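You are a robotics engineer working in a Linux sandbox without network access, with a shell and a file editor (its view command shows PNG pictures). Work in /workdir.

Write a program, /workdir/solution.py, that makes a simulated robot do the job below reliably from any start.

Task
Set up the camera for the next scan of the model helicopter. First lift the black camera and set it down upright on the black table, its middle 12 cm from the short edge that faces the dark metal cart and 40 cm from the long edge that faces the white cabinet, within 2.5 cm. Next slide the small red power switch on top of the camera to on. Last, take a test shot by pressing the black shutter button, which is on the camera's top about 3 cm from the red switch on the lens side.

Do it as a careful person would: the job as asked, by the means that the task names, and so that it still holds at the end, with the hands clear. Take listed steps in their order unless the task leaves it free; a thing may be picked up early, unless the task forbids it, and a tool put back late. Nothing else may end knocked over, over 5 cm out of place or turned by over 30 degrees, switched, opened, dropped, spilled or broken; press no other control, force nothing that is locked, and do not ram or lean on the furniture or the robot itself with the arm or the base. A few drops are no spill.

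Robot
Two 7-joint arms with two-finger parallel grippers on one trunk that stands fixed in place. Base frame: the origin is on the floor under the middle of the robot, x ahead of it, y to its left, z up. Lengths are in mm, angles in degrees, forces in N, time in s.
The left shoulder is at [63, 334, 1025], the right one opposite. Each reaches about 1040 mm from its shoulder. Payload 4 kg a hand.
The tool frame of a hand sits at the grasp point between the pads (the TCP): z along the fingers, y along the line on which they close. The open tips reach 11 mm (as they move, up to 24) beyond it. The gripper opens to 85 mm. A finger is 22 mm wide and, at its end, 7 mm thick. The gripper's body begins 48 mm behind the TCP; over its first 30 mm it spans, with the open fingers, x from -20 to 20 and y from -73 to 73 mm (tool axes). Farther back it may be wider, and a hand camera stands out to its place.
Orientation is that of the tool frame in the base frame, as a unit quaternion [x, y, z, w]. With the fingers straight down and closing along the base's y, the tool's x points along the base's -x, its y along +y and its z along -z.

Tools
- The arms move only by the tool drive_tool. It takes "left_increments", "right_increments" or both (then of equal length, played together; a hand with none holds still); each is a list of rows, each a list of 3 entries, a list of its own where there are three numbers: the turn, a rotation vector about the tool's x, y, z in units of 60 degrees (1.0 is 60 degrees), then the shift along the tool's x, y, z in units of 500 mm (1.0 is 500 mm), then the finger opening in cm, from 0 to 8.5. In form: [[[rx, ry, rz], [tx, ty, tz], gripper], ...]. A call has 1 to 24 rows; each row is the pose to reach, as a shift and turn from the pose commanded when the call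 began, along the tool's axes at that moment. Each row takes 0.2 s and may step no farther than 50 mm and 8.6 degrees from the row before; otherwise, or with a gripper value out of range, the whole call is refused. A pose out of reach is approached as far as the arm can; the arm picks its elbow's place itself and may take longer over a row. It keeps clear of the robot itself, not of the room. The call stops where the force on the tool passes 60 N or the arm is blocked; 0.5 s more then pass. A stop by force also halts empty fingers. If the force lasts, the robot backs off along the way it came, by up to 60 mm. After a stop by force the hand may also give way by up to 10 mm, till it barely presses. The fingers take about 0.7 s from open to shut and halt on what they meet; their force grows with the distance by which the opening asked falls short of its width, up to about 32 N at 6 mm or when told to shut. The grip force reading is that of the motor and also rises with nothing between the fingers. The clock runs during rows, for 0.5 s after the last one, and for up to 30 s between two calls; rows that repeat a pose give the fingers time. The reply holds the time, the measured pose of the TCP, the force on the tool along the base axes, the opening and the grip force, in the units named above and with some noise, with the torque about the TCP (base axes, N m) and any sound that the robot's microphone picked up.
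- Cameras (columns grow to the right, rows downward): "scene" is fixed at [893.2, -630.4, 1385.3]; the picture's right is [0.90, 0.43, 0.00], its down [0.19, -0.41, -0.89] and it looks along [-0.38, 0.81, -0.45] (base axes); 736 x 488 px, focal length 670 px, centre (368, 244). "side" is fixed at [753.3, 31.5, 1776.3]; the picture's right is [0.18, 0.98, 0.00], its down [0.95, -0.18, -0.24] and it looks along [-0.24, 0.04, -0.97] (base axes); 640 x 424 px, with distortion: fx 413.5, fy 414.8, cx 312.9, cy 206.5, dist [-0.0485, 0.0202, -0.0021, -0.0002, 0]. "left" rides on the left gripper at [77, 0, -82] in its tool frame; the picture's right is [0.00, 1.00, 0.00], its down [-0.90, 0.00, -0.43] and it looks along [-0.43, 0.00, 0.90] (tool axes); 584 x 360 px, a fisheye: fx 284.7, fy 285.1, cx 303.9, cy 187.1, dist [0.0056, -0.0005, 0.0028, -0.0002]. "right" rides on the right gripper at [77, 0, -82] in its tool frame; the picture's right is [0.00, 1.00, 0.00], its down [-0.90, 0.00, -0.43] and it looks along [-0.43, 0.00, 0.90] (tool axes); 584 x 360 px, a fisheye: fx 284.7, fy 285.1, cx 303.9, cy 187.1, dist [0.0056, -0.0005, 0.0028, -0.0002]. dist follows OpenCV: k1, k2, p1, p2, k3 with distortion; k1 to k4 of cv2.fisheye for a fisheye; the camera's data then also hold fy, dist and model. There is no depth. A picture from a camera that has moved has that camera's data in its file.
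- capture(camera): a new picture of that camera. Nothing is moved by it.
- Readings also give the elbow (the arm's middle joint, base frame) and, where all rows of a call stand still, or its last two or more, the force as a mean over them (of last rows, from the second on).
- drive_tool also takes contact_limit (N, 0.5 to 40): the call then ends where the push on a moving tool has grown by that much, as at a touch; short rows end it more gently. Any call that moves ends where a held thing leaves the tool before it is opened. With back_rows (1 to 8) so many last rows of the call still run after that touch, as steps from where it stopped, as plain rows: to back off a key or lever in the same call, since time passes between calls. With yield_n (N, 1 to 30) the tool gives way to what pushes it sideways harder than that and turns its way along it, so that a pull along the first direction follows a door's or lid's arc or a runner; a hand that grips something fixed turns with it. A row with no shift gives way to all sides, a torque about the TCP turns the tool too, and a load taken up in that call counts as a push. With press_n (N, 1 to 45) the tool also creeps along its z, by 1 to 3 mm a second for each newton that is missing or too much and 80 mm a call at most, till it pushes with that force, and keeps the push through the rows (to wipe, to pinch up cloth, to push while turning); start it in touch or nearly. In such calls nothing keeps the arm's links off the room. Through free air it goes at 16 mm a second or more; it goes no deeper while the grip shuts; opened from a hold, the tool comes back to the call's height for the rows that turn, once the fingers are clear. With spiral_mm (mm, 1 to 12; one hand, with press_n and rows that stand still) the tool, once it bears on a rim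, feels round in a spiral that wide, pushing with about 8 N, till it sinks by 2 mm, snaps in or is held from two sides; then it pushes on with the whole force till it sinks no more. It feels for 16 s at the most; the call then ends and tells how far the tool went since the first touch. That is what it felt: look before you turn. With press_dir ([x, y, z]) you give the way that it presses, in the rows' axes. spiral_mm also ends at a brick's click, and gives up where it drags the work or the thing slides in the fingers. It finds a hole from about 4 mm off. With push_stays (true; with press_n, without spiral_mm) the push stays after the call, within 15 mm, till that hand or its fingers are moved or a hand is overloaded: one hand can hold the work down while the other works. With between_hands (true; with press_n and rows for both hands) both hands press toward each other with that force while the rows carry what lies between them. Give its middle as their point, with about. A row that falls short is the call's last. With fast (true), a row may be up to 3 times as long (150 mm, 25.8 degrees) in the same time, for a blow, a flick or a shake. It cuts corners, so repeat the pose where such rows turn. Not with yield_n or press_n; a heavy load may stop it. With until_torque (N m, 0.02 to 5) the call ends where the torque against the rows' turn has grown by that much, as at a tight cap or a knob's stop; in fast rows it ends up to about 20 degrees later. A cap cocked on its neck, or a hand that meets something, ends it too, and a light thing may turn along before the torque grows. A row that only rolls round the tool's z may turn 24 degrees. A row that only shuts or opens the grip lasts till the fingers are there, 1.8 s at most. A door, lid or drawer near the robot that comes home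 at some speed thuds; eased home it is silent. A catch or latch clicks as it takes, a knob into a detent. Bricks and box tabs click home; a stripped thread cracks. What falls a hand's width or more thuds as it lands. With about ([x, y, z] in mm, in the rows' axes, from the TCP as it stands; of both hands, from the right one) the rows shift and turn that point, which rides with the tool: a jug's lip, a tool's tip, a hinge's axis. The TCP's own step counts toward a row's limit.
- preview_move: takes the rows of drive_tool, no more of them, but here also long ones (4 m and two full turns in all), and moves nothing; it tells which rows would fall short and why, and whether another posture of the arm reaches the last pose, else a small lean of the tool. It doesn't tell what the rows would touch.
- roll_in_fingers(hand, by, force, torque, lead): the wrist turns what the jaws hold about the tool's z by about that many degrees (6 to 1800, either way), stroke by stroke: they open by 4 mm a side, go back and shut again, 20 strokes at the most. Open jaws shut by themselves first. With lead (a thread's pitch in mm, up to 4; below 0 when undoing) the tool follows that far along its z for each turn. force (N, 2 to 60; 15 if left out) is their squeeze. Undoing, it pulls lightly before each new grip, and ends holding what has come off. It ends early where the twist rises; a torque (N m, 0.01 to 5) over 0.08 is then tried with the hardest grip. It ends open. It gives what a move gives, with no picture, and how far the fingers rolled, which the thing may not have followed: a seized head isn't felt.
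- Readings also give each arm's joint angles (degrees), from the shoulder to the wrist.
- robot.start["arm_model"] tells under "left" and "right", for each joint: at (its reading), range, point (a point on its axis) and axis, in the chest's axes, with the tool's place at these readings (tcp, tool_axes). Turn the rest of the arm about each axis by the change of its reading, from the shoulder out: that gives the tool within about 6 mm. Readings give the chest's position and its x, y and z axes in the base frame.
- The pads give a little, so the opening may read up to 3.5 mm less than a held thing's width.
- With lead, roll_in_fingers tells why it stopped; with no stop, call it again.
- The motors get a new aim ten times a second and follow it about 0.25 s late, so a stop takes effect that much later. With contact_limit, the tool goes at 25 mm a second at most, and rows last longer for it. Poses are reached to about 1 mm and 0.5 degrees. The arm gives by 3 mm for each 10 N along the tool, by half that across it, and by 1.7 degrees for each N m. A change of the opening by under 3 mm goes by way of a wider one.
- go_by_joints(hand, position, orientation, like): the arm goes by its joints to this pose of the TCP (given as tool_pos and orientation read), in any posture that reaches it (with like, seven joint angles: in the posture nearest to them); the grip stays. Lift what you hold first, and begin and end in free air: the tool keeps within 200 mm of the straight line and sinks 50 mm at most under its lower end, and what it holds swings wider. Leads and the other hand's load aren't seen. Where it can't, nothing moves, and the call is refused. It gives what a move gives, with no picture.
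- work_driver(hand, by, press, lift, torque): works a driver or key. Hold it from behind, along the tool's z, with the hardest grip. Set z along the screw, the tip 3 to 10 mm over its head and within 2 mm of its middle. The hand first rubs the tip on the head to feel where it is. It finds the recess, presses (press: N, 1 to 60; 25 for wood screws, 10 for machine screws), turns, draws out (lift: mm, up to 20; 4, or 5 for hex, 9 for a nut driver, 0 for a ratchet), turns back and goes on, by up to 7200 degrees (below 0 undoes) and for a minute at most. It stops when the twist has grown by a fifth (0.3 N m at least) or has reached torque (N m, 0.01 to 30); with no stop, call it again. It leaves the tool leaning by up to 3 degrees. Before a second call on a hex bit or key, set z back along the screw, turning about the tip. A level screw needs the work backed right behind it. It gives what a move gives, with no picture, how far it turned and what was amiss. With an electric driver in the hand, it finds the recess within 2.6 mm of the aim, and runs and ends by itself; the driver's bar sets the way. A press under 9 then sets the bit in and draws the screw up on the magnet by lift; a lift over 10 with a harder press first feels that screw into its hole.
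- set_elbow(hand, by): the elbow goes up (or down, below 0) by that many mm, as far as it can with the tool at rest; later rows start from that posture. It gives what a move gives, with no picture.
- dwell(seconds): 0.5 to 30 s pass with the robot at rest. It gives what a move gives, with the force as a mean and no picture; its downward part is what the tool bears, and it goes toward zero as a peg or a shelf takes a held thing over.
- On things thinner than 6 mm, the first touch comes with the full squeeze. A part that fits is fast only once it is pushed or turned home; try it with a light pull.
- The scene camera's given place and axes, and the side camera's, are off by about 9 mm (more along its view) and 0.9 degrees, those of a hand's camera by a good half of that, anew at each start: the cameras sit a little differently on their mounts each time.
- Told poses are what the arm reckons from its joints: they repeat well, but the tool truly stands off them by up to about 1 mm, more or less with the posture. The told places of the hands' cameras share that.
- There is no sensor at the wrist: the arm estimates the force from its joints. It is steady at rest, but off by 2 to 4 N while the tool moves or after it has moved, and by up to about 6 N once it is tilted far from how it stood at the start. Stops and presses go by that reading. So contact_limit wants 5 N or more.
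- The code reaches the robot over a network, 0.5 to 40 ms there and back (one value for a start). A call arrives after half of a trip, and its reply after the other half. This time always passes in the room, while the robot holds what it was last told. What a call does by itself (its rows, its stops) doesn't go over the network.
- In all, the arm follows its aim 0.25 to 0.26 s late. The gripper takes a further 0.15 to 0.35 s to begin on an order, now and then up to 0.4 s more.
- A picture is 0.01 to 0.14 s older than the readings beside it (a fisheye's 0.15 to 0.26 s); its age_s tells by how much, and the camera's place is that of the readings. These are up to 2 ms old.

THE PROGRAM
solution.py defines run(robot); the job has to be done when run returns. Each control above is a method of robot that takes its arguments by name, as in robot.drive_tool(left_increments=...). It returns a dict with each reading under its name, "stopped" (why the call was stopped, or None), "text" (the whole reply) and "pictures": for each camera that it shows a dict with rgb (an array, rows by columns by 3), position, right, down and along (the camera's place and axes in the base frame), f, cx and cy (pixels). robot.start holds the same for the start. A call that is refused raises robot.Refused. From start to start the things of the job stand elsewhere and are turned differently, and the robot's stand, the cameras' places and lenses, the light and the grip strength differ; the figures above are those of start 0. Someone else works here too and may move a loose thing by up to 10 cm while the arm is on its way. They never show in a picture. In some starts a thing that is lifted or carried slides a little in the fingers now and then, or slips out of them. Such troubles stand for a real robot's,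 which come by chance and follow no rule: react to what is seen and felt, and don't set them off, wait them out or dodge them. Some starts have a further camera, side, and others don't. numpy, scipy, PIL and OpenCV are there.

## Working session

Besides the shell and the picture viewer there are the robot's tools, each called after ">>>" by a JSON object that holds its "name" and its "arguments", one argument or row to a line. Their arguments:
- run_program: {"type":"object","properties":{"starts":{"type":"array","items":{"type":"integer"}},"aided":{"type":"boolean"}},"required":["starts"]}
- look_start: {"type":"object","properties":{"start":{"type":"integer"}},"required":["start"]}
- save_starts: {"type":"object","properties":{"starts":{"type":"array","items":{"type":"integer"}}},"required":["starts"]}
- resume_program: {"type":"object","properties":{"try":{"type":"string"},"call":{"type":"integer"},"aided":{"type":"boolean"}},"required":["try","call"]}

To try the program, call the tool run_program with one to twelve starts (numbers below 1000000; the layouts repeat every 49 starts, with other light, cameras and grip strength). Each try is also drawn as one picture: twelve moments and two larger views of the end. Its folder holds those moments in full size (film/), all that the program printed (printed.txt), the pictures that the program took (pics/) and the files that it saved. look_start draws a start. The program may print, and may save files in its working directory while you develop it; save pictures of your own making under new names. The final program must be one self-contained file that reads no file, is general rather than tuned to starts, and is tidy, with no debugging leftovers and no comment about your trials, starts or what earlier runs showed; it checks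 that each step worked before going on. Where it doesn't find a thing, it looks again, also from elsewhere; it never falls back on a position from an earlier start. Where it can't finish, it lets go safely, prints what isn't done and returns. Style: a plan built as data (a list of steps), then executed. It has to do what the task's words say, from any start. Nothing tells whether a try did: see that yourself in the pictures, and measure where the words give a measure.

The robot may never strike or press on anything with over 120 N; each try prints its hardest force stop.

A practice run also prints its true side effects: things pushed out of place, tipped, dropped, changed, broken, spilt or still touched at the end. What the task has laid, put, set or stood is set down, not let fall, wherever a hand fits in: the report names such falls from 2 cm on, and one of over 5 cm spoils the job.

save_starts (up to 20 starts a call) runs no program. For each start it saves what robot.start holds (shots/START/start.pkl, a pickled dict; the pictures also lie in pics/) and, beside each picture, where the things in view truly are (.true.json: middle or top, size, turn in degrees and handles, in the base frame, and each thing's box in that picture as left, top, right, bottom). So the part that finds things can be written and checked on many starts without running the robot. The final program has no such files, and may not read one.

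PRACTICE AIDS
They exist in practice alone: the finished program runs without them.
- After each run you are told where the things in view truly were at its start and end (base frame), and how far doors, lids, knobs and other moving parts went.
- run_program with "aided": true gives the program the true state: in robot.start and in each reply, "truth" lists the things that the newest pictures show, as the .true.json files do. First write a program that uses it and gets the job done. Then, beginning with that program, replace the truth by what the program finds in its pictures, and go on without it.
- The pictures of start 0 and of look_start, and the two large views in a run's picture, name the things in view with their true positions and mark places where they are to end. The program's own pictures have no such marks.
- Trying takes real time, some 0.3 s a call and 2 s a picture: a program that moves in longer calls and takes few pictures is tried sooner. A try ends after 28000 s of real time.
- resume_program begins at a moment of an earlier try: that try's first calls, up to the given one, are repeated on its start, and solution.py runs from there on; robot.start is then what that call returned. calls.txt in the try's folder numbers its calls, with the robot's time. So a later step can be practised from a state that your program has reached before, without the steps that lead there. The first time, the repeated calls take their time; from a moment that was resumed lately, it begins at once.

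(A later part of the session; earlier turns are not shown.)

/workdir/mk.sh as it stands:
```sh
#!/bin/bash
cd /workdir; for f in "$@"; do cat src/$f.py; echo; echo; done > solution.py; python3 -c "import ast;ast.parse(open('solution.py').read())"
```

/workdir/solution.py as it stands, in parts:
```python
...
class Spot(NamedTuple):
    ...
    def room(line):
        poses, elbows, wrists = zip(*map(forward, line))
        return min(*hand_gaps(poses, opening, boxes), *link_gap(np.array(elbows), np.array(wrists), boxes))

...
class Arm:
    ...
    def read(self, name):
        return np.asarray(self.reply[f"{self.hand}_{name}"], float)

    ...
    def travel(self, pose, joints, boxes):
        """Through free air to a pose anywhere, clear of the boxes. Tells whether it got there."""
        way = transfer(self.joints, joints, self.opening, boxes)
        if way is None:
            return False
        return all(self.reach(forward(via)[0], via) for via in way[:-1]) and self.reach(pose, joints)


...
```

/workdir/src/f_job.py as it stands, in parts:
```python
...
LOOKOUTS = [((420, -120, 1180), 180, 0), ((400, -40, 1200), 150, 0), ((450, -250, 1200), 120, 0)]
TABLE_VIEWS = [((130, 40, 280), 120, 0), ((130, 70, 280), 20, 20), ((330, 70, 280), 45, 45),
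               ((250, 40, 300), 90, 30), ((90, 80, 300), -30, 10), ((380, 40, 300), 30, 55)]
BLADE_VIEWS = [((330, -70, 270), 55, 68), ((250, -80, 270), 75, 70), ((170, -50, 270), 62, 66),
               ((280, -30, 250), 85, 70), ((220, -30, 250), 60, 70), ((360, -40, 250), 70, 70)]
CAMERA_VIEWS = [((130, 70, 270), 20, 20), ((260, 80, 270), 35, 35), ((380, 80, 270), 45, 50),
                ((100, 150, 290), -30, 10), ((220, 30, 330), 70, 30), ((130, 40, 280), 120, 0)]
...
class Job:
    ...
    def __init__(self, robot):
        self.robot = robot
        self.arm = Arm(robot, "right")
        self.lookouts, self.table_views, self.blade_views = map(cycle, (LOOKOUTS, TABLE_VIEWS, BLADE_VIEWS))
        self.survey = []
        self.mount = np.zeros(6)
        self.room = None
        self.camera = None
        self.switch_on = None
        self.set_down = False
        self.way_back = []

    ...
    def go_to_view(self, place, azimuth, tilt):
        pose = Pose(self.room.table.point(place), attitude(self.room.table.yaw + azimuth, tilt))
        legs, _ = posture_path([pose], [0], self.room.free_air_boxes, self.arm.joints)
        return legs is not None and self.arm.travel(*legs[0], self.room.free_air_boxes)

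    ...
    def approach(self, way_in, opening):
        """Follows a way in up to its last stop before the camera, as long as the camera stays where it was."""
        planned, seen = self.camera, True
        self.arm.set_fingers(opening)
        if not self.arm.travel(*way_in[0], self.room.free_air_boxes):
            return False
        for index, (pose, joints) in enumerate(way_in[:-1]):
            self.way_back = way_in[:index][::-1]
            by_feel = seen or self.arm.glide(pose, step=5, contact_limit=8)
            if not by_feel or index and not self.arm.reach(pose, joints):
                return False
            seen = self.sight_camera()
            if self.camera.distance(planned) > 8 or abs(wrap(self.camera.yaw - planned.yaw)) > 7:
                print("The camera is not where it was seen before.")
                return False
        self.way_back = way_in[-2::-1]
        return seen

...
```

```bash
cd /workdir && python3 - <<'EOF'
def sub(path, old, new):
    s=open(path).read()
    assert s.count(old)==1, (path, old, s.count(old))
    open(path,'w').write(s.replace(old,new))
sub('src/f_job.py','''        self.lookouts, self.table_views, self.blade_views = map(cycle, (LOOKOUTS, TABLE_VIEWS, BLADE_VIEWS))
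''','''        self.lookouts, self.table_views, self.blade_views, self.camera_views = map(
            cycle, (LOOKOUTS, TABLE_VIEWS, BLADE_VIEWS, CAMERA_VIEWS))
''')
sub('src/f_job.py','''        if not self.arm.travel(*way_in[0], self.room.free_air_boxes):
            return False
''','''        if not self.arm.travel(*way_in[0], self.room.free_air_boxes):
            self.go_to_view(*next(self.camera_views))  # the next attempt then takes another way
            return False
''')
EOF
./mk.sh head a_geo b_things c_plan d_arm e1_picture e2_table e3_things f_job; wc -l solution.py; awk 'length>120' solution.py; grep -n "DEBUG\|LOG(" solution.py; python3 - <<'EOF'
import ast,re
src=open('/workdir/solution.py').read(); t=ast.parse(src)
names=set()
for n in t.body:
    if isinstance(n,(ast.FunctionDef,ast.ClassDef)): names.add(n.name)
    elif isinstance(n,ast.Assign):
        for x in ast.walk(n.targets[0]):
            if isinstance(x,ast.Name): names.add(x.id)
    elif isinstance(n,(ast.Import,ast.ImportFrom)):
        names|={a.asname or a.name for a in n.names}
for c in t.body:
    if isinstance(c,ast.ClassDef): names|={f.name for f in c.body if isinstance(f,ast.FunctionDef)}
print([n for n in names if len(re.findall(r'\b'+n+r'\b',src))<2])
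EOF
grep -n -B3 -A1 "^# ------" solution.py | head -90
```

```text
1169 solution.py
[]
16-from scipy.spatial.transform import Rotation
17-
18-
19:# ---------------------------------------------------------------- geometry
20-
--
104-    return (least - radii).min(-1)
105-
106-
107:# ---------------------------------------------------------------- the right arm and its hand
108-
--
244-    return None
245-
246-
247:# ---------------------------------------------------------------- the shapes of the things
248-
--
280-BOARD_HEIGHT, TRAY_HEIGHT, TRAY_RIM = 31.0, 44.0, 17.0  # the helicopter stands on an orange board in a tray
281-
282-
283:# ---------------------------------------------------------------- planning the camera's moves
284-
--
469-    return next(filter(None, moves), None)
470-
471-
472:# ---------------------------------------------------------------- strokes on the camera's controls
473-
--
488-    return finger_stroke(camera, skew, tilt, 0, [BUTTON + [0, -1.5, 9], BUTTON + [0, -1.5, -6]])
489-
490-
491:# ---------------------------------------------------------------- driving an arm
492-
--
555-        return all(self.reach(forward(via)[0], via) for via in way[:-1]) and self.reach(pose, joints)
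556-
557-
558:# ---------------------------------------------------------------- pictures
559-
--
642-    return np.nansum(values, axis) / np.maximum(np.isfinite(values).sum(axis), least)
643-
644-
645:# ---------------------------------------------------------------- finding the table
646-
--
748-    return Spot(*values[:3]), values[3], values[4:]
749-
750-
751:# ---------------------------------------------------------------- finding the helicopter and the camera
752-
--
856-    return (camera, slide) if score > CAMERA_SCORE else None
857-
858-
859:# ---------------------------------------------------------------- the job
860-
--
1129-        return self.search_camera() and self.arm.pose.p[2] > TABLE_HEIGHT + HOVER - 20
1130-
1131-
1132:# ---------------------------------------------------------------- the plan
1133-
```

```bash
cd /workdir && cp solution.py final_candidate_1.py && python3 -c "import solution; print([s.aim for s in solution.PLAN])" && md5sum solution.py && rm -rf __pycache__
```

```text
['move the left arm out of the way', 'find the table', "measure the table's edges", 'find the helicopter and its rotor blade', 'lift the camera and set it down at its place', 'slide the power switch to on', 'press the shutter button', 'take the hand away and check the result']
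46be47aca12a19d7ce85c2d420cb8218  solution.py
```

>>> {"name": "run_program", "arguments": {
  "starts": [30,31,32,33,34,35,36,37,38,39]
}}

```text
start 30: the program ran to its end; ended at 185 s after 136 calls; force stops 0; side effects: none; picture: runs/024_start30/film.png
truly, at the start (base frame, mm): camera middle [694.0, 13.0, 804.0], turned 7.0 degrees; black table top [768.0, 885.0, 750.0], turned -90.0 degrees; camera power switch middle [665.0, 63.0, 843.0], slid to 0.0 (shut 0.0, open 10.0); shutter button middle [671.0, 27.0, 839.0], slid to -0.0 (shut 0.0, open 2.0)
truly, at the end (base frame, mm): camera middle [784.0, 19.0, 804.0], turned 56.0 degrees; black table top [768.0, 885.0, 750.0], turned -90.0 degrees; camera power switch middle [736.0, 25.0, 843.0], slid to 10.0 (shut 0.0, open 10.0); shutter button middle [758.0, 11.0, 839.0], slid to -0.0 (shut 0.0, open 2.0); lens flap middle [854.0, -12.0, 899.0], turned to 169.9 degrees (shut 0.0, open 170.0); battery lid middle [732.0, -9.0, 827.0], turned to -0.0 degrees (shut 0.0, open 110.0); mode dial middle [781.0, 87.0, 844.0], turned to 0.0 degrees (shut 0.0, open 120.0); battery lid latch middle [725.0, -32.0, 806.0], slid to 0.0 (shut 0.0, open 14.0); zoom ring middle [813.0, 17.0, 800.0], turned to 0.0 degrees (shut 0.0, open 70.0); upper rotor middle [795.0, 335.0, 944.0], turned to 0.0 degrees (shut 0.0, open 360.0); lower rotor middle [791.0, 337.0, 913.0], turned to -0.0 degrees (shut 0.0, open 360.0); model helicopter middle [785.0, 340.0, 886.0], turned -78.0 degrees; rotor switch middle [810.0, 350.0, 885.0], slid to 0.0 (shut 0.0, open 12.0); large rock middle [587.0, 458.0, 800.0], turned -110.0 degrees; tape strip middle [480.0, 474.0, 750.0], turned -90.0 degrees
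truly, parts that move: camera power switch slides from 0 (shut) to 10 (open) mm: 0 at the start, 0 to 10 on the way, 10 at the end; shutter button slides from 0 (shut) to 2 (open) mm: -0 at the start, -0 to 1.5 on the way, -0 at the end; lens flap turns from 0 (shut) to 170 (open) degrees: 170 at the start, 169.9 to 170 on the way, 169.9 at the end; battery lid turns from 0 (shut) to 110 (open) degrees: -0 at the start, -0 to -0 on the way, -0 at the end; battery lid latch slides from 0 (shut) to 14 (open) mm: 0 at the start, 0 to 0 on the way, 0 at the end; zoom ring turns from 0 (shut) to 70 (open) degrees: 0 at the start, 0 to 0 on the way, 0 at the end; mode dial turns from 0 (shut) to 120 (open) degrees: 0 at the start, 0 to 0 on the way, 0 at the end; upper rotor turns from 0 (shut) to 360 (open) degrees: 0 at the start, 0 to 0 on the way, 0 at the end
Done: move the left arm out of the way.
Done: find the table.
Done: measure the table's edges.
Done: find the helicopter and its rotor blade.
Done: lift the camera and set it down at its place.
Done: slide the power switch to on.
Done: press the shutter button.
Done: take the hand away and check the result.

start 31: the program ran to its end; ended at 250 s after 190 calls; force stops 0; side effects: none; picture: runs/024_start31/film.png
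truly, at the start (base frame, mm): camera middle [545.0, 60.0, 804.0], turned -137.0 degrees; black table top [768.0, 935.0, 750.0], turned -90.0 degrees; camera power switch middle [598.0, 37.0, 843.0], slid to 0.0 (shut 0.0, open 10.0); shutter button middle [572.0, 62.0, 839.0], slid to -0.0 (shut 0.0, open 2.0); lens flap middle [483.0, 106.0, 900.0], turned to 170.0 degrees (shut 0.0, open 170.0); mode dial middle [533.0, -6.0, 844.0], turned to 0.0 degrees (shut 0.0, open 120.0); zoom ring middle [518.0, 69.0, 800.0], turned to 0.0 degrees (shut 0.0, open 70.0); battery lid middle [602.0, 76.0, 827.0], turned to -0.0 degrees (shut 0.0, open 110.0); battery lid latch middle [614.0, 97.0, 806.0], slid to 0.0 (shut 0.0, open 14.0)
truly, at the end (base frame, mm): camera middle [781.0, 68.0, 804.0], turned 70.0 degrees; black table top [768.0, 935.0, 750.0], turned -90.0 degrees; camera power switch middle [732.0, 62.0, 843.0], slid to 10.0 (shut 0.0, open 10.0); shutter button middle [757.0, 54.0, 839.0], slid to -0.0 (shut 0.0, open 2.0); lens flap middle [862.0, 54.0, 898.0], turned to 162.8 degrees (shut 0.0, open 170.0); battery lid middle [737.0, 28.0, 827.0], turned to -0.0 degrees (shut 0.0, open 110.0); mode dial middle [760.0, 133.0, 844.0], turned to 0.0 degrees (shut 0.0, open 120.0); battery lid latch middle [736.0, 4.0, 806.0], slid to 0.0 (shut 0.0, open 14.0); zoom ring middle [809.0, 73.0, 800.0], turned to 0.0 degrees (shut 0.0, open 70.0); upper rotor middle [795.0, 385.0, 944.0], turned to 0.0 degrees (shut 0.0, open 360.0); lower rotor middle [791.0, 387.0, 913.0], turned to -0.0 degrees (shut 0.0, open 360.0); tape strip middle [480.0, 524.0, 750.0], turned -90.0 degrees; model helicopter middle [785.0, 390.0, 886.0], turned -78.0 degrees; large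 rock middle [587.0, 508.0, 800.0], turned -110.0 degrees; rotor switch middle [810.0, 400.0, 885.0], slid to 0.0 (shut 0.0, open 12.0); tape strip middle [563.0, 617.0, 750.0], turned 0.0 degrees
truly, parts that move: camera power switch slides from 0 (shut) to 10 (open) mm: 0 at the start, 0 to 10 on the way, 10 at the end; shutter button slides from 0 (shut) to 2 (open) mm: -0 at the start, -0 to 1.5 on the way, -0 at the end; lens flap turns from 0 (shut) to 170 (open) degrees: 170 at the start, 162.8 to 170 on the way, 162.8 at the end; mode dial turns from 0 (shut) to 120 (open) degrees: 0 at the start, 0 to 0 on the way, 0 at the end; zoom ring turns from 0 (shut) to 70 (open) degrees: 0 at the start, 0 to 0 on the way, 0 at the end; battery lid turns from 0 (shut) to 110 (open) degrees: -0 at the start, -0 to 0.3 on the way, -0 at the end; battery lid latch slides from 0 (shut) to 14 (open) mm: 0 at the start, 0 to 0 on the way, 0 at the end; upper rotor turns from 0 (shut) to 360 (open) degrees: 0 at the start, 0 to 0 on the way, 0 at the end
Done: move the left arm out of the way.
Done: find the table.
Done: measure the table's edges.
Done: find the helicopter and its rotor blade.
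The camera slipped out of the fingers.
The camera slipped out of the fingers.
Done: lift the camera and set it down at its place.
Done: slide the power switch to on.
Done: press the shutter button.
Done: take the hand away and check the result.

start 32: the program ran to its end; ended at 137 s after 110 calls; force stops 0; side effects: none; picture: runs/024_start32/film.png
truly, at the start (base frame, mm): camera middle [711.0, -2.0, 804.0], turned 39.0 degrees; black table top [818.0, 835.0, 750.0], turned -90.0 degrees; camera power switch middle [660.0, 25.0, 843.0], slid to 0.0 (shut 0.0, open 10.0); shutter button middle [684.0, -2.0, 839.0], slid to -0.0 (shut 0.0, open 2.0); battery lid middle [653.0, -14.0, 827.0], turned to -0.0 degrees (shut 0.0, open 110.0); mode dial middle [727.0, 64.0, 844.0], turned to 0.0 degrees (shut 0.0, open 120.0); battery lid latch middle [640.0, -34.0, 806.0], slid to 0.0 (shut 0.0, open 14.0)
truly, at the end (base frame, mm): camera middle [834.0, -31.0, 804.0], turned 56.0 degrees; black table top [818.0, 835.0, 750.0], turned -90.0 degrees; camera power switch middle [786.0, -26.0, 843.0], slid to 10.0 (shut 0.0, open 10.0); shutter button middle [808.0, -39.0, 839.0], slid to -0.0 (shut 0.0, open 2.0); lens flap middle [904.0, -61.0, 899.0], turned to 169.8 degrees (shut 0.0, open 170.0); battery lid middle [782.0, -59.0, 827.0], turned to -0.0 degrees (shut 0.0, open 110.0); mode dial middle [830.0, 37.0, 844.0], turned to 0.0 degrees (shut 0.0, open 120.0); battery lid latch middle [775.0, -83.0, 806.0], slid to 0.0 (shut 0.0, open 14.0); zoom ring middle [862.0, -33.0, 800.0], turned to 0.0 degrees (shut 0.0, open 70.0); upper rotor middle [845.0, 285.0, 944.0], turned to 0.0 degrees (shut 0.0, open 360.0); lower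 rotor middle [841.0, 287.0, 913.0], turned to -0.0 degrees (shut 0.0, open 360.0); tape strip middle [530.0, 424.0, 750.0], turned -90.0 degrees; large rock middle [637.0, 408.0, 800.0], turned -110.0 degrees; model helicopter middle [835.0, 290.0, 886.0], turned -78.0 degrees; rotor switch middle [860.0, 300.0, 885.0], slid to 0.0 (shut 0.0, open 12.0); tape strip middle [613.0, 517.0, 750.0], turned 0.0 degrees
truly, parts that move: camera power switch slides from 0 (shut) to 10 (open) mm: 0 at the start, 0 to 10 on the way, 10 at the end; shutter button slides from 0 (shut) to 2 (open) mm: -0 at the start, -0 to 1.5 on the way, -0 at the end; battery lid turns from 0 (shut) to 110 (open) degrees: -0 at the start, -0 to -0 on the way, -0 at the end; mode dial turns from 0 (shut) to 120 (open) degrees: 0 at the start, 0 to 0 on the way, 0 at the end; battery lid latch slides from 0 (shut) to 14 (open) mm: 0 at the start, 0 to 0 on the way, 0 at the end; lens flap turns from 0 (shut) to 170 (open) degrees: 170 at the start, 169.8 to 170 on the way, 169.8 at the end; zoom ring turns from 0 (shut) to 70 (open) degrees: 0 at the start, 0 to 0 on the way, 0 at the end; upper rotor turns from 0 (shut) to 360 (open) degrees: 0 at the start, 0 to 0 on the way, 0 at the end
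Done: move the left arm out of the way.
Done: find the table.
Done: measure the table's edges.
Done: find the helicopter and its rotor blade.
Done: lift the camera and set it down at its place.
Done: slide the power switch to on.
Done: press the shutter button.
Done: take the hand away and check the result.

start 33: the program ran to its end; ended at 232 s after 170 calls; force stops 0; side effects: none; picture: runs/024_start33/film.png
truly, at the start (base frame, mm): camera middle [455.0, 21.0, 804.0], turned -94.0 degrees; black table top [818.0, 885.0, 750.0], turned -90.0 degrees; camera power switch middle [510.0, 40.0, 843.0], slid to 0.0 (shut 0.0, open 10.0); shutter button middle [474.0, 41.0, 839.0], slid to -0.0 (shut 0.0, open 2.0); lens flap middle [379.0, 13.0, 900.0], turned to 170.0 degrees (shut 0.0, open 170.0); mode dial middle [492.0, -36.0, 844.0], turned to 0.0 degrees (shut 0.0, open 120.0); zoom ring middle [429.0, 9.0, 800.0], turned to 0.0 degrees (shut 0.0, open 70.0); battery lid middle [486.0, 71.0, 827.0], turned to -0.0 degrees (shut 0.0, open 110.0); battery lid latch middle [481.0, 95.0, 806.0], slid to 0.0 (shut 0.0, open 14.0)
truly, at the end (base frame, mm): camera middle [834.0, 17.0, 804.0], turned 63.0 degrees; black table top [818.0, 885.0, 750.0], turned -90.0 degrees; camera power switch middle [786.0, 17.0, 843.0], slid to 10.0 (shut 0.0, open 10.0); shutter button middle [810.0, 6.0, 839.0], slid to -0.0 (shut 0.0, open 2.0); lens flap middle [908.0, -5.0, 899.0], turned to 169.3 degrees (shut 0.0, open 170.0); battery lid middle [786.0, -17.0, 827.0], turned to -0.0 degrees (shut 0.0, open 110.0); mode dial middle [822.0, 84.0, 844.0], turned to 0.0 degrees (shut 0.0, open 120.0); battery lid latch middle [782.0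, -41.0, 806.0], slid to 0.0 (shut 0.0, open 14.0); zoom ring middle [863.0, 18.0, 800.0], turned to 0.0 degrees (shut 0.0, open 70.0); upper rotor middle [845.0, 335.0, 944.0], turned to 0.0 degrees (shut 0.0, open 360.0); lower rotor middle [841.0, 337.0, 913.0], turned to -0.0 degrees (shut 0.0, open 360.0); model helicopter middle [835.0, 340.0, 886.0], turned -78.0 degrees; rotor switch middle [860.0, 350.0, 885.0], slid to 0.0 (shut 0.0, open 12.0)
truly, parts that move: camera power switch slides from 0 (shut) to 10 (open) mm: 0 at the start, 0 to 10 on the way, 10 at the end; shutter button slides from 0 (shut) to 2 (open) mm: -0 at the start, -0 to 1.5 on the way, -0 at the end; lens flap turns from 0 (shut) to 170 (open) degrees: 170 at the start, 169.3 to 170 on the way, 169.3 at the end; mode dial turns from 0 (shut) to 120 (open) degrees: 0 at the start, 0 to 0 on the way, 0 at the end; zoom ring turns from 0 (shut) to 70 (open) degrees: 0 at the start, 0 to 0 on the way, 0 at the end; battery lid turns from 0 (shut) to 110 (open) degrees: -0 at the start, -0 to -0 on the way, -0 at the end; battery lid latch slides from 0 (shut) to 14 (open) mm: 0 at the start, 0 to 0 on the way, 0 at the end; upper rotor turns from 0 (shut) to 360 (open) degrees: 0 at the start, 0 to 0 on the way, 0 at the end
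Done: move the left arm out of the way.
Done: find the table.
Done: measure the table's edges.
Done: find the helicopter and its rotor blade.
The camera slipped out of the fingers.
Done: lift the camera and set it down at its place.
Done: slide the power switch to on.
Done: press the shutter button.
Done: take the hand away and check the result.

start 34: the program ran to its end; ended at 198 s after 147 calls; force stops 0; side effects: none; picture: runs/024_start34/film.png
truly, at the start (base frame, mm): camera middle [528.0, 40.0, 804.0], turned -73.0 degrees; black table top [818.0, 885.0, 750.0], turned -90.0 degrees; camera power switch middle [572.0, 77.0, 843.0], slid to 0.0 (shut 0.0, open 10.0); shutter button middle [538.0, 65.0, 839.0], slid to -0.0 (shut 0.0, open 2.0); lens flap middle [460.0, 5.0, 900.0], turned to 170.0 degrees (shut 0.0, open 170.0); mode dial middle [583.0, 0.0, 844.0], turned to 0.0 degrees (shut 0.0, open 120.0); zoom ring middle [508.0, 20.0, 800.0], turned to 0.0 degrees (shut 0.0, open 70.0); battery lid middle [539.0, 98.0, 827.0], turned to -0.0 degrees (shut 0.0, open 110.0); battery lid latch middle [525.0, 118.0, 806.0], slid to 0.0 (shut 0.0, open 14.0)
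truly, at the end (base frame, mm): camera middle [834.0, 16.0, 804.0], turned 69.0 degrees; black table top [818.0, 885.0, 750.0], turned -90.0 degrees; camera power switch middle [786.0, 11.0, 843.0], slid to 10.0 (shut 0.0, open 10.0); shutter button middle [810.0, 3.0, 839.0], slid to -0.0 (shut 0.0, open 2.0); lens flap middle [909.0, 3.0, 899.0], turned to 169.9 degrees (shut 0.0, open 170.0); battery lid middle [790.0, -23.0, 827.0], turned to -0.0 degrees (shut 0.0, open 110.0); mode dial middle [815.0, 81.0, 844.0], turned to 0.0 degrees (shut 0.0, open 120.0); battery lid latch middle [788.0, -47.0, 806.0], slid to 0.0 (shut 0.0, open 14.0); zoom ring middle [862.0, 21.0, 800.0], turned to 0.0 degrees (shut 0.0, open 70.0); upper rotor middle [845.0, 335.0, 944.0], turned to 0.0 degrees (shut 0.0, open 360.0); lower rotor middle [841.0, 337.0, 913.0], turned to -0.0 degrees (shut 0.0, open 360.0); model helicopter middle [835.0, 340.0, 886.0], turned -78.0 degrees; rotor switch middle [860.0, 350.0, 885.0], slid to 0.0 (shut 0.0, open 12.0); tape strip middle [530.0, 474.0, 750.0], turned -90.0 degrees; large rock middle [637.0, 458.0, 800.0], turned -110.0 degrees
truly, parts that move: camera power switch slides from 0 (shut) to 10 (open) mm: 0 at the start, 0 to 10 on the way, 10 at the end; shutter button slides from 0 (shut) to 2 (open) mm: -0 at the start, -0 to 1.5 on the way, -0 at the end; lens flap turns from 0 (shut) to 170 (open) degrees: 170 at the start, 169.9 to 170 on the way, 169.9 at the end; mode dial turns from 0 (shut) to 120 (open) degrees: 0 at the start, 0 to 0 on the way, 0 at the end; zoom ring turns from 0 (shut) to 70 (open) degrees: 0 at the start, 0 to 0 on the way, 0 at the end; battery lid turns from 0 (shut) to 110 (open) degrees: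 -0 at the start, -0 to -0 on the way, -0 at the end; battery lid latch slides from 0 (shut) to 14 (open) mm: 0 at the start, 0 to 0 on the way, 0 at the end; upper rotor turns from 0 (shut) to 360 (open) degrees: 0 at the start, 0 to 0 on the way, 0 at the end
Done: move the left arm out of the way.
Done: find the table.
Done: measure the table's edges.
Done: find the helicopter and its rotor blade.
Done: lift the camera and set it down at its place.
Done: slide the power switch to on.
Done: press the shutter button.
Done: take the hand away and check the result.

start 35: the program ran to its end; ended at 137 s after 109 calls; force stops 0; side effects: none; picture: runs/024_start35/film.png
truly, at the start (base frame, mm): camera middle [693.0, 42.0, 804.0], turned 96.0 degrees; black table top [818.0, 885.0, 750.0], turned -90.0 degrees; camera power switch middle [643.0, 14.0, 843.0], slid to 0.0 (shut 0.0, open 10.0); shutter button middle [678.0, 20.0, 839.0], slid to -0.0 (shut 0.0, open 2.0); battery lid middle [672.0, -13.0, 827.0], turned to -0.0 degrees (shut 0.0, open 110.0); battery lid latch middle [681.0, -35.0, 806.0], slid to 0.0 (shut 0.0, open 14.0); mode dial middle [646.0, 92.0, 844.0], turned to 0.0 degrees (shut 0.0, open 120.0); lens flap middle [766.0, 65.0, 900.0], turned to 170.0 degrees (shut 0.0, open 170.0); zoom ring middle [716.0, 59.0, 800.0], turned to 0.0 degrees (shut 0.0, open 70.0)
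truly, at the end (base frame, mm): camera middle [831.0, 17.0, 804.0], turned 69.0 degrees; black table top [818.0, 885.0, 750.0], turned -90.0 degrees; camera power switch middle [782.0, 12.0, 843.0], slid to 10.0 (shut 0.0, open 10.0); shutter button middle [807.0, 4.0, 839.0], slid to -0.0 (shut 0.0, open 2.0); lens flap middle [906.0, 3.0, 899.0], turned to 169.9 degrees (shut 0.0, open 170.0); battery lid middle [786.0, -22.0, 827.0], turned to -0.0 degrees (shut 0.0, open 110.0); mode dial middle [812.0, 82.0, 844.0], turned to 0.0 degrees (shut 0.0, open 120.0); battery lid latch middle [785.0, -46.0, 806.0], slid to 0.0 (shut 0.0, open 14.0); zoom ring middle [859.0, 21.0, 800.0], turned to 0.0 degrees (shut 0.0, open 70.0); upper rotor middle [845.0, 335.0, 944.0], turned to 0.0 degrees (shut 0.0, open 360.0); lower rotor middle [841.0, 337.0, 913.0], turned to -0.0 degrees (shut 0.0, open 360.0); model helicopter middle [835.0, 340.0, 886.0], turned -78.0 degrees; rotor switch middle [860.0, 350.0, 885.0], slid to 0.0 (shut 0.0, open 12.0); tape strip middle [530.0, 474.0, 750.0], turned -90.0 degrees; large rock middle [637.0, 458.0, 800.0], turned -110.0 degrees
truly, parts that move: camera power switch slides from 0 (shut) to 10 (open) mm: 0 at the start, 0 to 10 on the way, 10 at the end; shutter button slides from 0 (shut) to 2 (open) mm: -0 at the start, -0 to 1.5 on the way, -0 at the end; battery lid turns from 0 (shut) to 110 (open) degrees: -0 at the start, -0 to -0 on the way, -0 at the end; battery lid latch slides from 0 (shut) to 14 (open) mm: 0 at the start, 0 to 0 on the way, 0 at the end; mode dial turns from 0 (shut) to 120 (open) degrees: 0 at the start, 0 to 0 on the way, 0 at the end; lens flap turns from 0 (shut) to 170 (open) degrees: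 170 at the start, 169.9 to 170 on the way, 169.9 at the end; zoom ring turns from 0 (shut) to 70 (open) degrees: 0 at the start, 0 to 0 on the way, 0 at the end; upper rotor turns from 0 (shut) to 360 (open) degrees: 0 at the start, 0 to 0 on the way, 0 at the end
Done: move the left arm out of the way.
Done: find the table.
Done: measure the table's edges.
Done: find the helicopter and its rotor blade.
Done: lift the camera and set it down at its place.
Done: slide the power switch to on.
Done: press the shutter button.
Done: take the hand away and check the result.

start 36: the program ran to its end; ended at 223 s after 159 calls; force stops 0; side effects: none; picture: runs/024_start36/film.png
truly, at the start (base frame, mm): camera middle [685.0, 85.0, 804.0], turned -57.0 degrees; black table top [818.0, 935.0, 750.0], turned -90.0 degrees; camera power switch middle [717.0, 133.0, 843.0], slid to 0.0 (shut 0.0, open 10.0); shutter button middle [688.0, 112.0, 839.0], slid to -0.0 (shut 0.0, open 2.0); lens flap middle [630.0, 33.0, 900.0], turned to 170.0 degrees (shut 0.0, open 170.0)
truly, at the end (base frame, mm): camera middle [831.0, 68.0, 804.0], turned 49.0 degrees; black table top [818.0, 935.0, 750.0], turned -90.0 degrees; camera power switch middle [783.0, 79.0, 843.0], slid to 10.0 (shut 0.0, open 10.0); shutter button middle [804.0, 63.0, 839.0], slid to -0.0 (shut 0.0, open 2.0); lens flap middle [896.0, 28.0, 899.0], turned to 169.9 degrees (shut 0.0, open 170.0); battery lid middle [776.0, 46.0, 827.0], turned to -0.0 degrees (shut 0.0, open 110.0); mode dial middle [835.0, 135.0, 844.0], turned to 0.0 degrees (shut 0.0, open 120.0); battery lid latch middle [765.0, 24.0, 806.0], slid to 0.0 (shut 0.0, open 14.0); zoom ring middle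 [859.0, 62.0, 800.0], turned to 0.0 degrees (shut 0.0, open 70.0); upper rotor middle [845.0, 385.0, 944.0], turned to 0.0 degrees (shut 0.0, open 360.0); lower rotor middle [841.0, 387.0, 913.0], turned to -0.0 degrees (shut 0.0, open 360.0); model helicopter middle [835.0, 390.0, 886.0], turned -78.0 degrees; rotor switch middle [860.0, 400.0, 885.0], slid to 0.0 (shut 0.0, open 12.0)
truly, parts that move: camera power switch slides from 0 (shut) to 10 (open) mm: 0 at the start, 0 to 10 on the way, 10 at the end; shutter button slides from 0 (shut) to 2 (open) mm: -0 at the start, -0 to 1.5 on the way, -0 at the end; lens flap turns from 0 (shut) to 170 (open) degrees: 170 at the start, 169.9 to 170 on the way, 169.9 at the end; zoom ring turns from 0 (shut) to 70 (open) degrees: 0 at the start, 0 to 0 on the way, 0 at the end; mode dial turns from 0 (shut) to 120 (open) degrees: 0 at the start, 0 to 0 on the way, 0 at the end; battery lid turns from 0 (shut) to 110 (open) degrees: -0 at the start, -0 to -0 on the way, -0 at the end; battery lid latch slides from 0 (shut) to 14 (open) mm: 0 at the start, 0 to 0 on the way, 0 at the end; upper rotor turns from 0 (shut) to 360 (open) degrees: 0 at the start, 0 to 0 on the way, 0 at the end
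Done: move the left arm out of the way.
Done: find the table.
Done: measure the table's edges.
Done: find the helicopter and its rotor blade.
Done: lift the camera and set it down at its place.
Done: slide the power switch to on.
Done: press the shutter button.
Done: take the hand away and check the result.

start 37: the program ran to its end; ended at 158 s after 120 calls; force stops 0; side effects: none; picture: runs/024_start37/film.png
truly, at the start (base frame, mm): camera middle [545.0, 4.0, 804.0], turned 88.0 degrees; black table top [818.0, 885.0, 750.0], turned -90.0 degrees; camera power switch middle [491.0, -17.0, 843.0], slid to 0.0 (shut 0.0, open 10.0); shutter button middle [527.0, -17.0, 839.0], slid to -0.0 (shut 0.0, open 2.0); mode dial middle [506.0, 59.0, 844.0], turned to 0.0 degrees (shut 0.0, open 120.0); lens flap middle [621.0, 15.0, 900.0], turned to 170.0 degrees (shut 0.0, open 170.0); battery lid middle [516.0, -48.0, 827.0], turned to -0.0 degrees (shut 0.0, open 110.0); zoom ring middle [570.0, 17.0, 800.0], turned to 0.0 degrees (shut 0.0, open 70.0); battery lid latch middle [522.0, -71.0, 806.0], slid to 0.0 (shut 0.0, open 14.0)
truly, at the end (base frame, mm): camera middle [834.0, 17.0, 804.0], turned 56.0 degrees; black table top [818.0, 885.0, 750.0], turned -90.0 degrees; camera power switch middle [785.0, 22.0, 843.0], slid to 10.0 (shut 0.0, open 10.0); shutter button middle [808.0, 9.0, 839.0], slid to -0.0 (shut 0.0, open 2.0); lens flap middle [904.0, -14.0, 899.0], turned to 169.9 degrees (shut 0.0, open 170.0); battery lid middle [782.0, -11.0, 827.0], turned to -0.0 degrees (shut 0.0, open 110.0); mode dial middle [830.0, 85.0, 844.0], turned to 0.0 degrees (shut 0.0, open 120.0); battery lid latch middle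 [774.0, -34.0, 806.0], slid to 0.0 (shut 0.0, open 14.0); zoom ring middle [862.0, 14.0, 800.0], turned to 0.0 degrees (shut 0.0, open 70.0); upper rotor middle [845.0, 335.0, 944.0], turned to 0.0 degrees (shut 0.0, open 360.0); lower rotor middle [841.0, 337.0, 913.0], turned to -0.0 degrees (shut 0.0, open 360.0); model helicopter middle [835.0, 340.0, 886.0], turned -78.0 degrees; tape strip middle [530.0, 474.0, 750.0], turned -90.0 degrees; rotor switch middle [860.0, 350.0, 885.0], slid to 0.0 (shut 0.0, open 12.0); large rock middle [637.0, 458.0, 800.0], turned -110.0 degrees; tape strip middle [613.0, 567.0, 750.0], turned 0.0 degrees
truly, parts that move: camera power switch slides from 0 (shut) to 10 (open) mm: 0 at the start, 0 to 10 on the way, 10 at the end; shutter button slides from 0 (shut) to 2 (open) mm: -0 at the start, -0 to 1.5 on the way, -0 at the end; mode dial turns from 0 (shut) to 120 (open) degrees: 0 at the start, 0 to 0 on the way, 0 at the end; lens flap turns from 0 (shut) to 170 (open) degrees: 170 at the start, 169.9 to 170 on the way, 169.9 at the end; battery lid turns from 0 (shut) to 110 (open) degrees: -0 at the start, -0 to -0 on the way, -0 at the end; zoom ring turns from 0 (shut) to 70 (open) degrees: 0 at the start, 0 to 0 on the way, 0 at the end; battery lid latch slides from 0 (shut) to 14 (open) mm: 0 at the start, 0 to 0 on the way, 0 at the end; upper rotor turns from 0 (shut) to 360 (open) degrees: 0 at the start, 0 to 0 on the way, 0 at the end
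Done: move the left arm out of the way.
Done: find the table.
Done: measure the table's edges.
Done: find the helicopter and its rotor blade.
Done: lift the camera and set it down at its place.
Done: slide the power switch to on.
Done: press the shutter button.
Done: take the hand away and check the result.

start 38: the program ran to its end; ended at 223 s after 160 calls; force stops 0; side effects: none; picture: runs/024_start38/film.png
truly, at the start (base frame, mm): camera middle [584.0, 91.0, 804.0], turned -117.0 degrees; black table top [818.0, 935.0, 750.0], turned -90.0 degrees; camera power switch middle [642.0, 88.0, 843.0], slid to 0.0 (shut 0.0, open 10.0); shutter button middle [609.0, 103.0, 839.0], slid to -0.0 (shut 0.0, open 2.0); lens flap middle [511.0, 113.0, 900.0], turned to 170.0 degrees (shut 0.0, open 170.0); mode dial middle [597.0, 25.0, 844.0], turned to 0.0 degrees (shut 0.0, open 120.0); zoom ring middle [556.0, 90.0, 800.0], turned to 0.0 degrees (shut 0.0, open 70.0)
truly, at the end (base frame, mm): camera middle [829.0, 67.0, 804.0], turned 62.0 degrees; black table top [818.0, 935.0, 750.0], turned -90.0 degrees; camera power switch middle [780.0, 68.0, 843.0], slid to 10.0 (shut 0.0, open 10.0); shutter button middle [804.0, 57.0, 839.0], slid to -0.0 (shut 0.0, open 2.0); lens flap middle [902.0, 45.0, 899.0], turned to 169.9 degrees (shut 0.0, open 170.0); battery lid middle [780.0, 34.0, 827.0], turned to -0.0 degrees (shut 0.0, open 110.0); mode dial middle [818.0, 134.0, 844.0], turned to 0.0 degrees (shut 0.0, open 120.0); battery lid latch middle [776.0, 10.0, 806.0], slid to 0.0 (shut 0.0, open 14.0); zoom ring middle [858.0, 68.0, 800.0], turned to 0.0 degrees (shut 0.0, open 70.0); upper rotor middle [845.0, 385.0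, 944.0], turned to 0.0 degrees (shut 0.0, open 360.0); lower rotor middle [841.0, 387.0, 913.0], turned to -0.0 degrees (shut 0.0, open 360.0); model helicopter middle [835.0, 390.0, 886.0], turned -78.0 degrees; rotor switch middle [860.0, 400.0, 885.0], slid to 0.0 (shut 0.0, open 12.0)
truly, parts that move: camera power switch slides from 0 (shut) to 10 (open) mm: 0 at the start, 0 to 10 on the way, 10 at the end; shutter button slides from 0 (shut) to 2 (open) mm: -0 at the start, -0 to 1.5 on the way, -0 at the end; lens flap turns from 0 (shut) to 170 (open) degrees: 170 at the start, 169.9 to 170 on the way, 169.9 at the end; mode dial turns from 0 (shut) to 120 (open) degrees: 0 at the start, 0 to 0 on the way, 0 at the end; zoom ring turns from 0 (shut) to 70 (open) degrees: 0 at the start, 0 to 0 on the way, 0 at the end; battery lid turns from 0 (shut) to 110 (open) degrees: -0 at the start, -0 to -0 on the way, -0 at the end; battery lid latch slides from 0 (shut) to 14 (open) mm: 0 at the start, 0 to 0 on the way, 0 at the end; upper rotor turns from 0 (shut) to 360 (open) degrees: 0 at the start, 0 to 0 on the way, 0 at the end
Done: move the left arm out of the way.
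Done: find the table.
Done: measure the table's edges.
Done: find the helicopter and its rotor blade.
Done: lift the camera and set it down at its place.
Done: slide the power switch to on.
Done: press the shutter button.
Done: take the hand away and check the result.

start 39: the program ran to its end; ended at 144 s after 113 calls; force stops 0; side effects: none; picture: runs/024_start39/film.png
truly, at the start (base frame, mm): camera middle [541.0, -68.0, 804.0], turned 3.0 degrees; black table top [818.0, 835.0, 750.0], turned -90.0 degrees; camera power switch middle [516.0, -16.0, 843.0], slid to 0.0 (shut 0.0, open 10.0); shutter button middle [519.0, -52.0, 839.0], slid to -0.0 (shut 0.0, open 2.0); lens flap middle [558.0, -143.0, 900.0], turned to 170.0 degrees (shut 0.0, open 170.0); battery lid middle [487.0, -43.0, 827.0], turned to -0.0 degrees (shut 0.0, open 110.0); battery lid latch middle [464.0, -51.0, 806.0], slid to 0.0 (shut 0.0, open 14.0); mode dial middle [593.0, -25.0, 844.0], turned to 0.0 degrees (shut 0.0, open 120.0)
truly, at the end (base frame, mm): camera middle [833.0, -33.0, 804.0], turned 63.0 degrees; black table top [818.0, 835.0, 750.0], turned -90.0 degrees; camera power switch middle [784.0, -34.0, 843.0], slid to 10.0 (shut 0.0, open 10.0); shutter button middle [808.0, -44.0, 839.0], slid to -0.0 (shut 0.0, open 2.0); lens flap middle [906.0, -55.0, 900.0], turned to 170.0 degrees (shut 0.0, open 170.0); battery lid middle [784.0, -67.0, 827.0], turned to -0.0 degrees (shut 0.0, open 110.0); mode dial middle [821.0, 33.0, 844.0], turned to 0.0 degrees (shut 0.0, open 120.0); battery lid latch middle [780.0, -91.0, 806.0], slid to 0.0 (shut 0.0, open 14.0); zoom ring middle [861.0, -32.0, 800.0], turned to 0.0 degrees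 (shut 0.0, open 70.0); upper rotor middle [845.0, 285.0, 944.0], turned to 0.0 degrees (shut 0.0, open 360.0); lower rotor middle [841.0, 287.0, 913.0], turned to -0.0 degrees (shut 0.0, open 360.0); model helicopter middle [835.0, 290.0, 886.0], turned -78.0 degrees; rotor switch middle [860.0, 300.0, 885.0], slid to 0.0 (shut 0.0, open 12.0)
truly, parts that move: camera power switch slides from 0 (shut) to 10 (open) mm: 0 at the start, 0 to 10 on the way, 10 at the end; shutter button slides from 0 (shut) to 2 (open) mm: -0 at the start, -0 to 1.5 on the way, -0 at the end; lens flap turns from 0 (shut) to 170 (open) degrees: 170 at the start, 169.9 to 170 on the way, 170 at the end; battery lid turns from 0 (shut) to 110 (open) degrees: -0 at the start, -0 to -0 on the way, -0 at the end; battery lid latch slides from 0 (shut) to 14 (open) mm: 0 at the start, 0 to 0 on the way, 0 at the end; mode dial turns from 0 (shut) to 120 (open) degrees: 0 at the start, 0 to 0 on the way, 0 at the end; zoom ring turns from 0 (shut) to 70 (open) degrees: 0 at the start, 0 to 0 on the way, 0 at the end; upper rotor turns from 0 (shut) to 360 (open) degrees: 0 at the start, 0 to 0 on the way, 0 at the end
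Done: move the left arm out of the way.
Done: find the table.
Done: measure the table's edges.
Done: find the helicopter and its rotor blade.
Done: lift the camera and set it down at its place.
Done: slide the power switch to on.
Done: press the shutter button.
Done: take the hand away and check the result.
```

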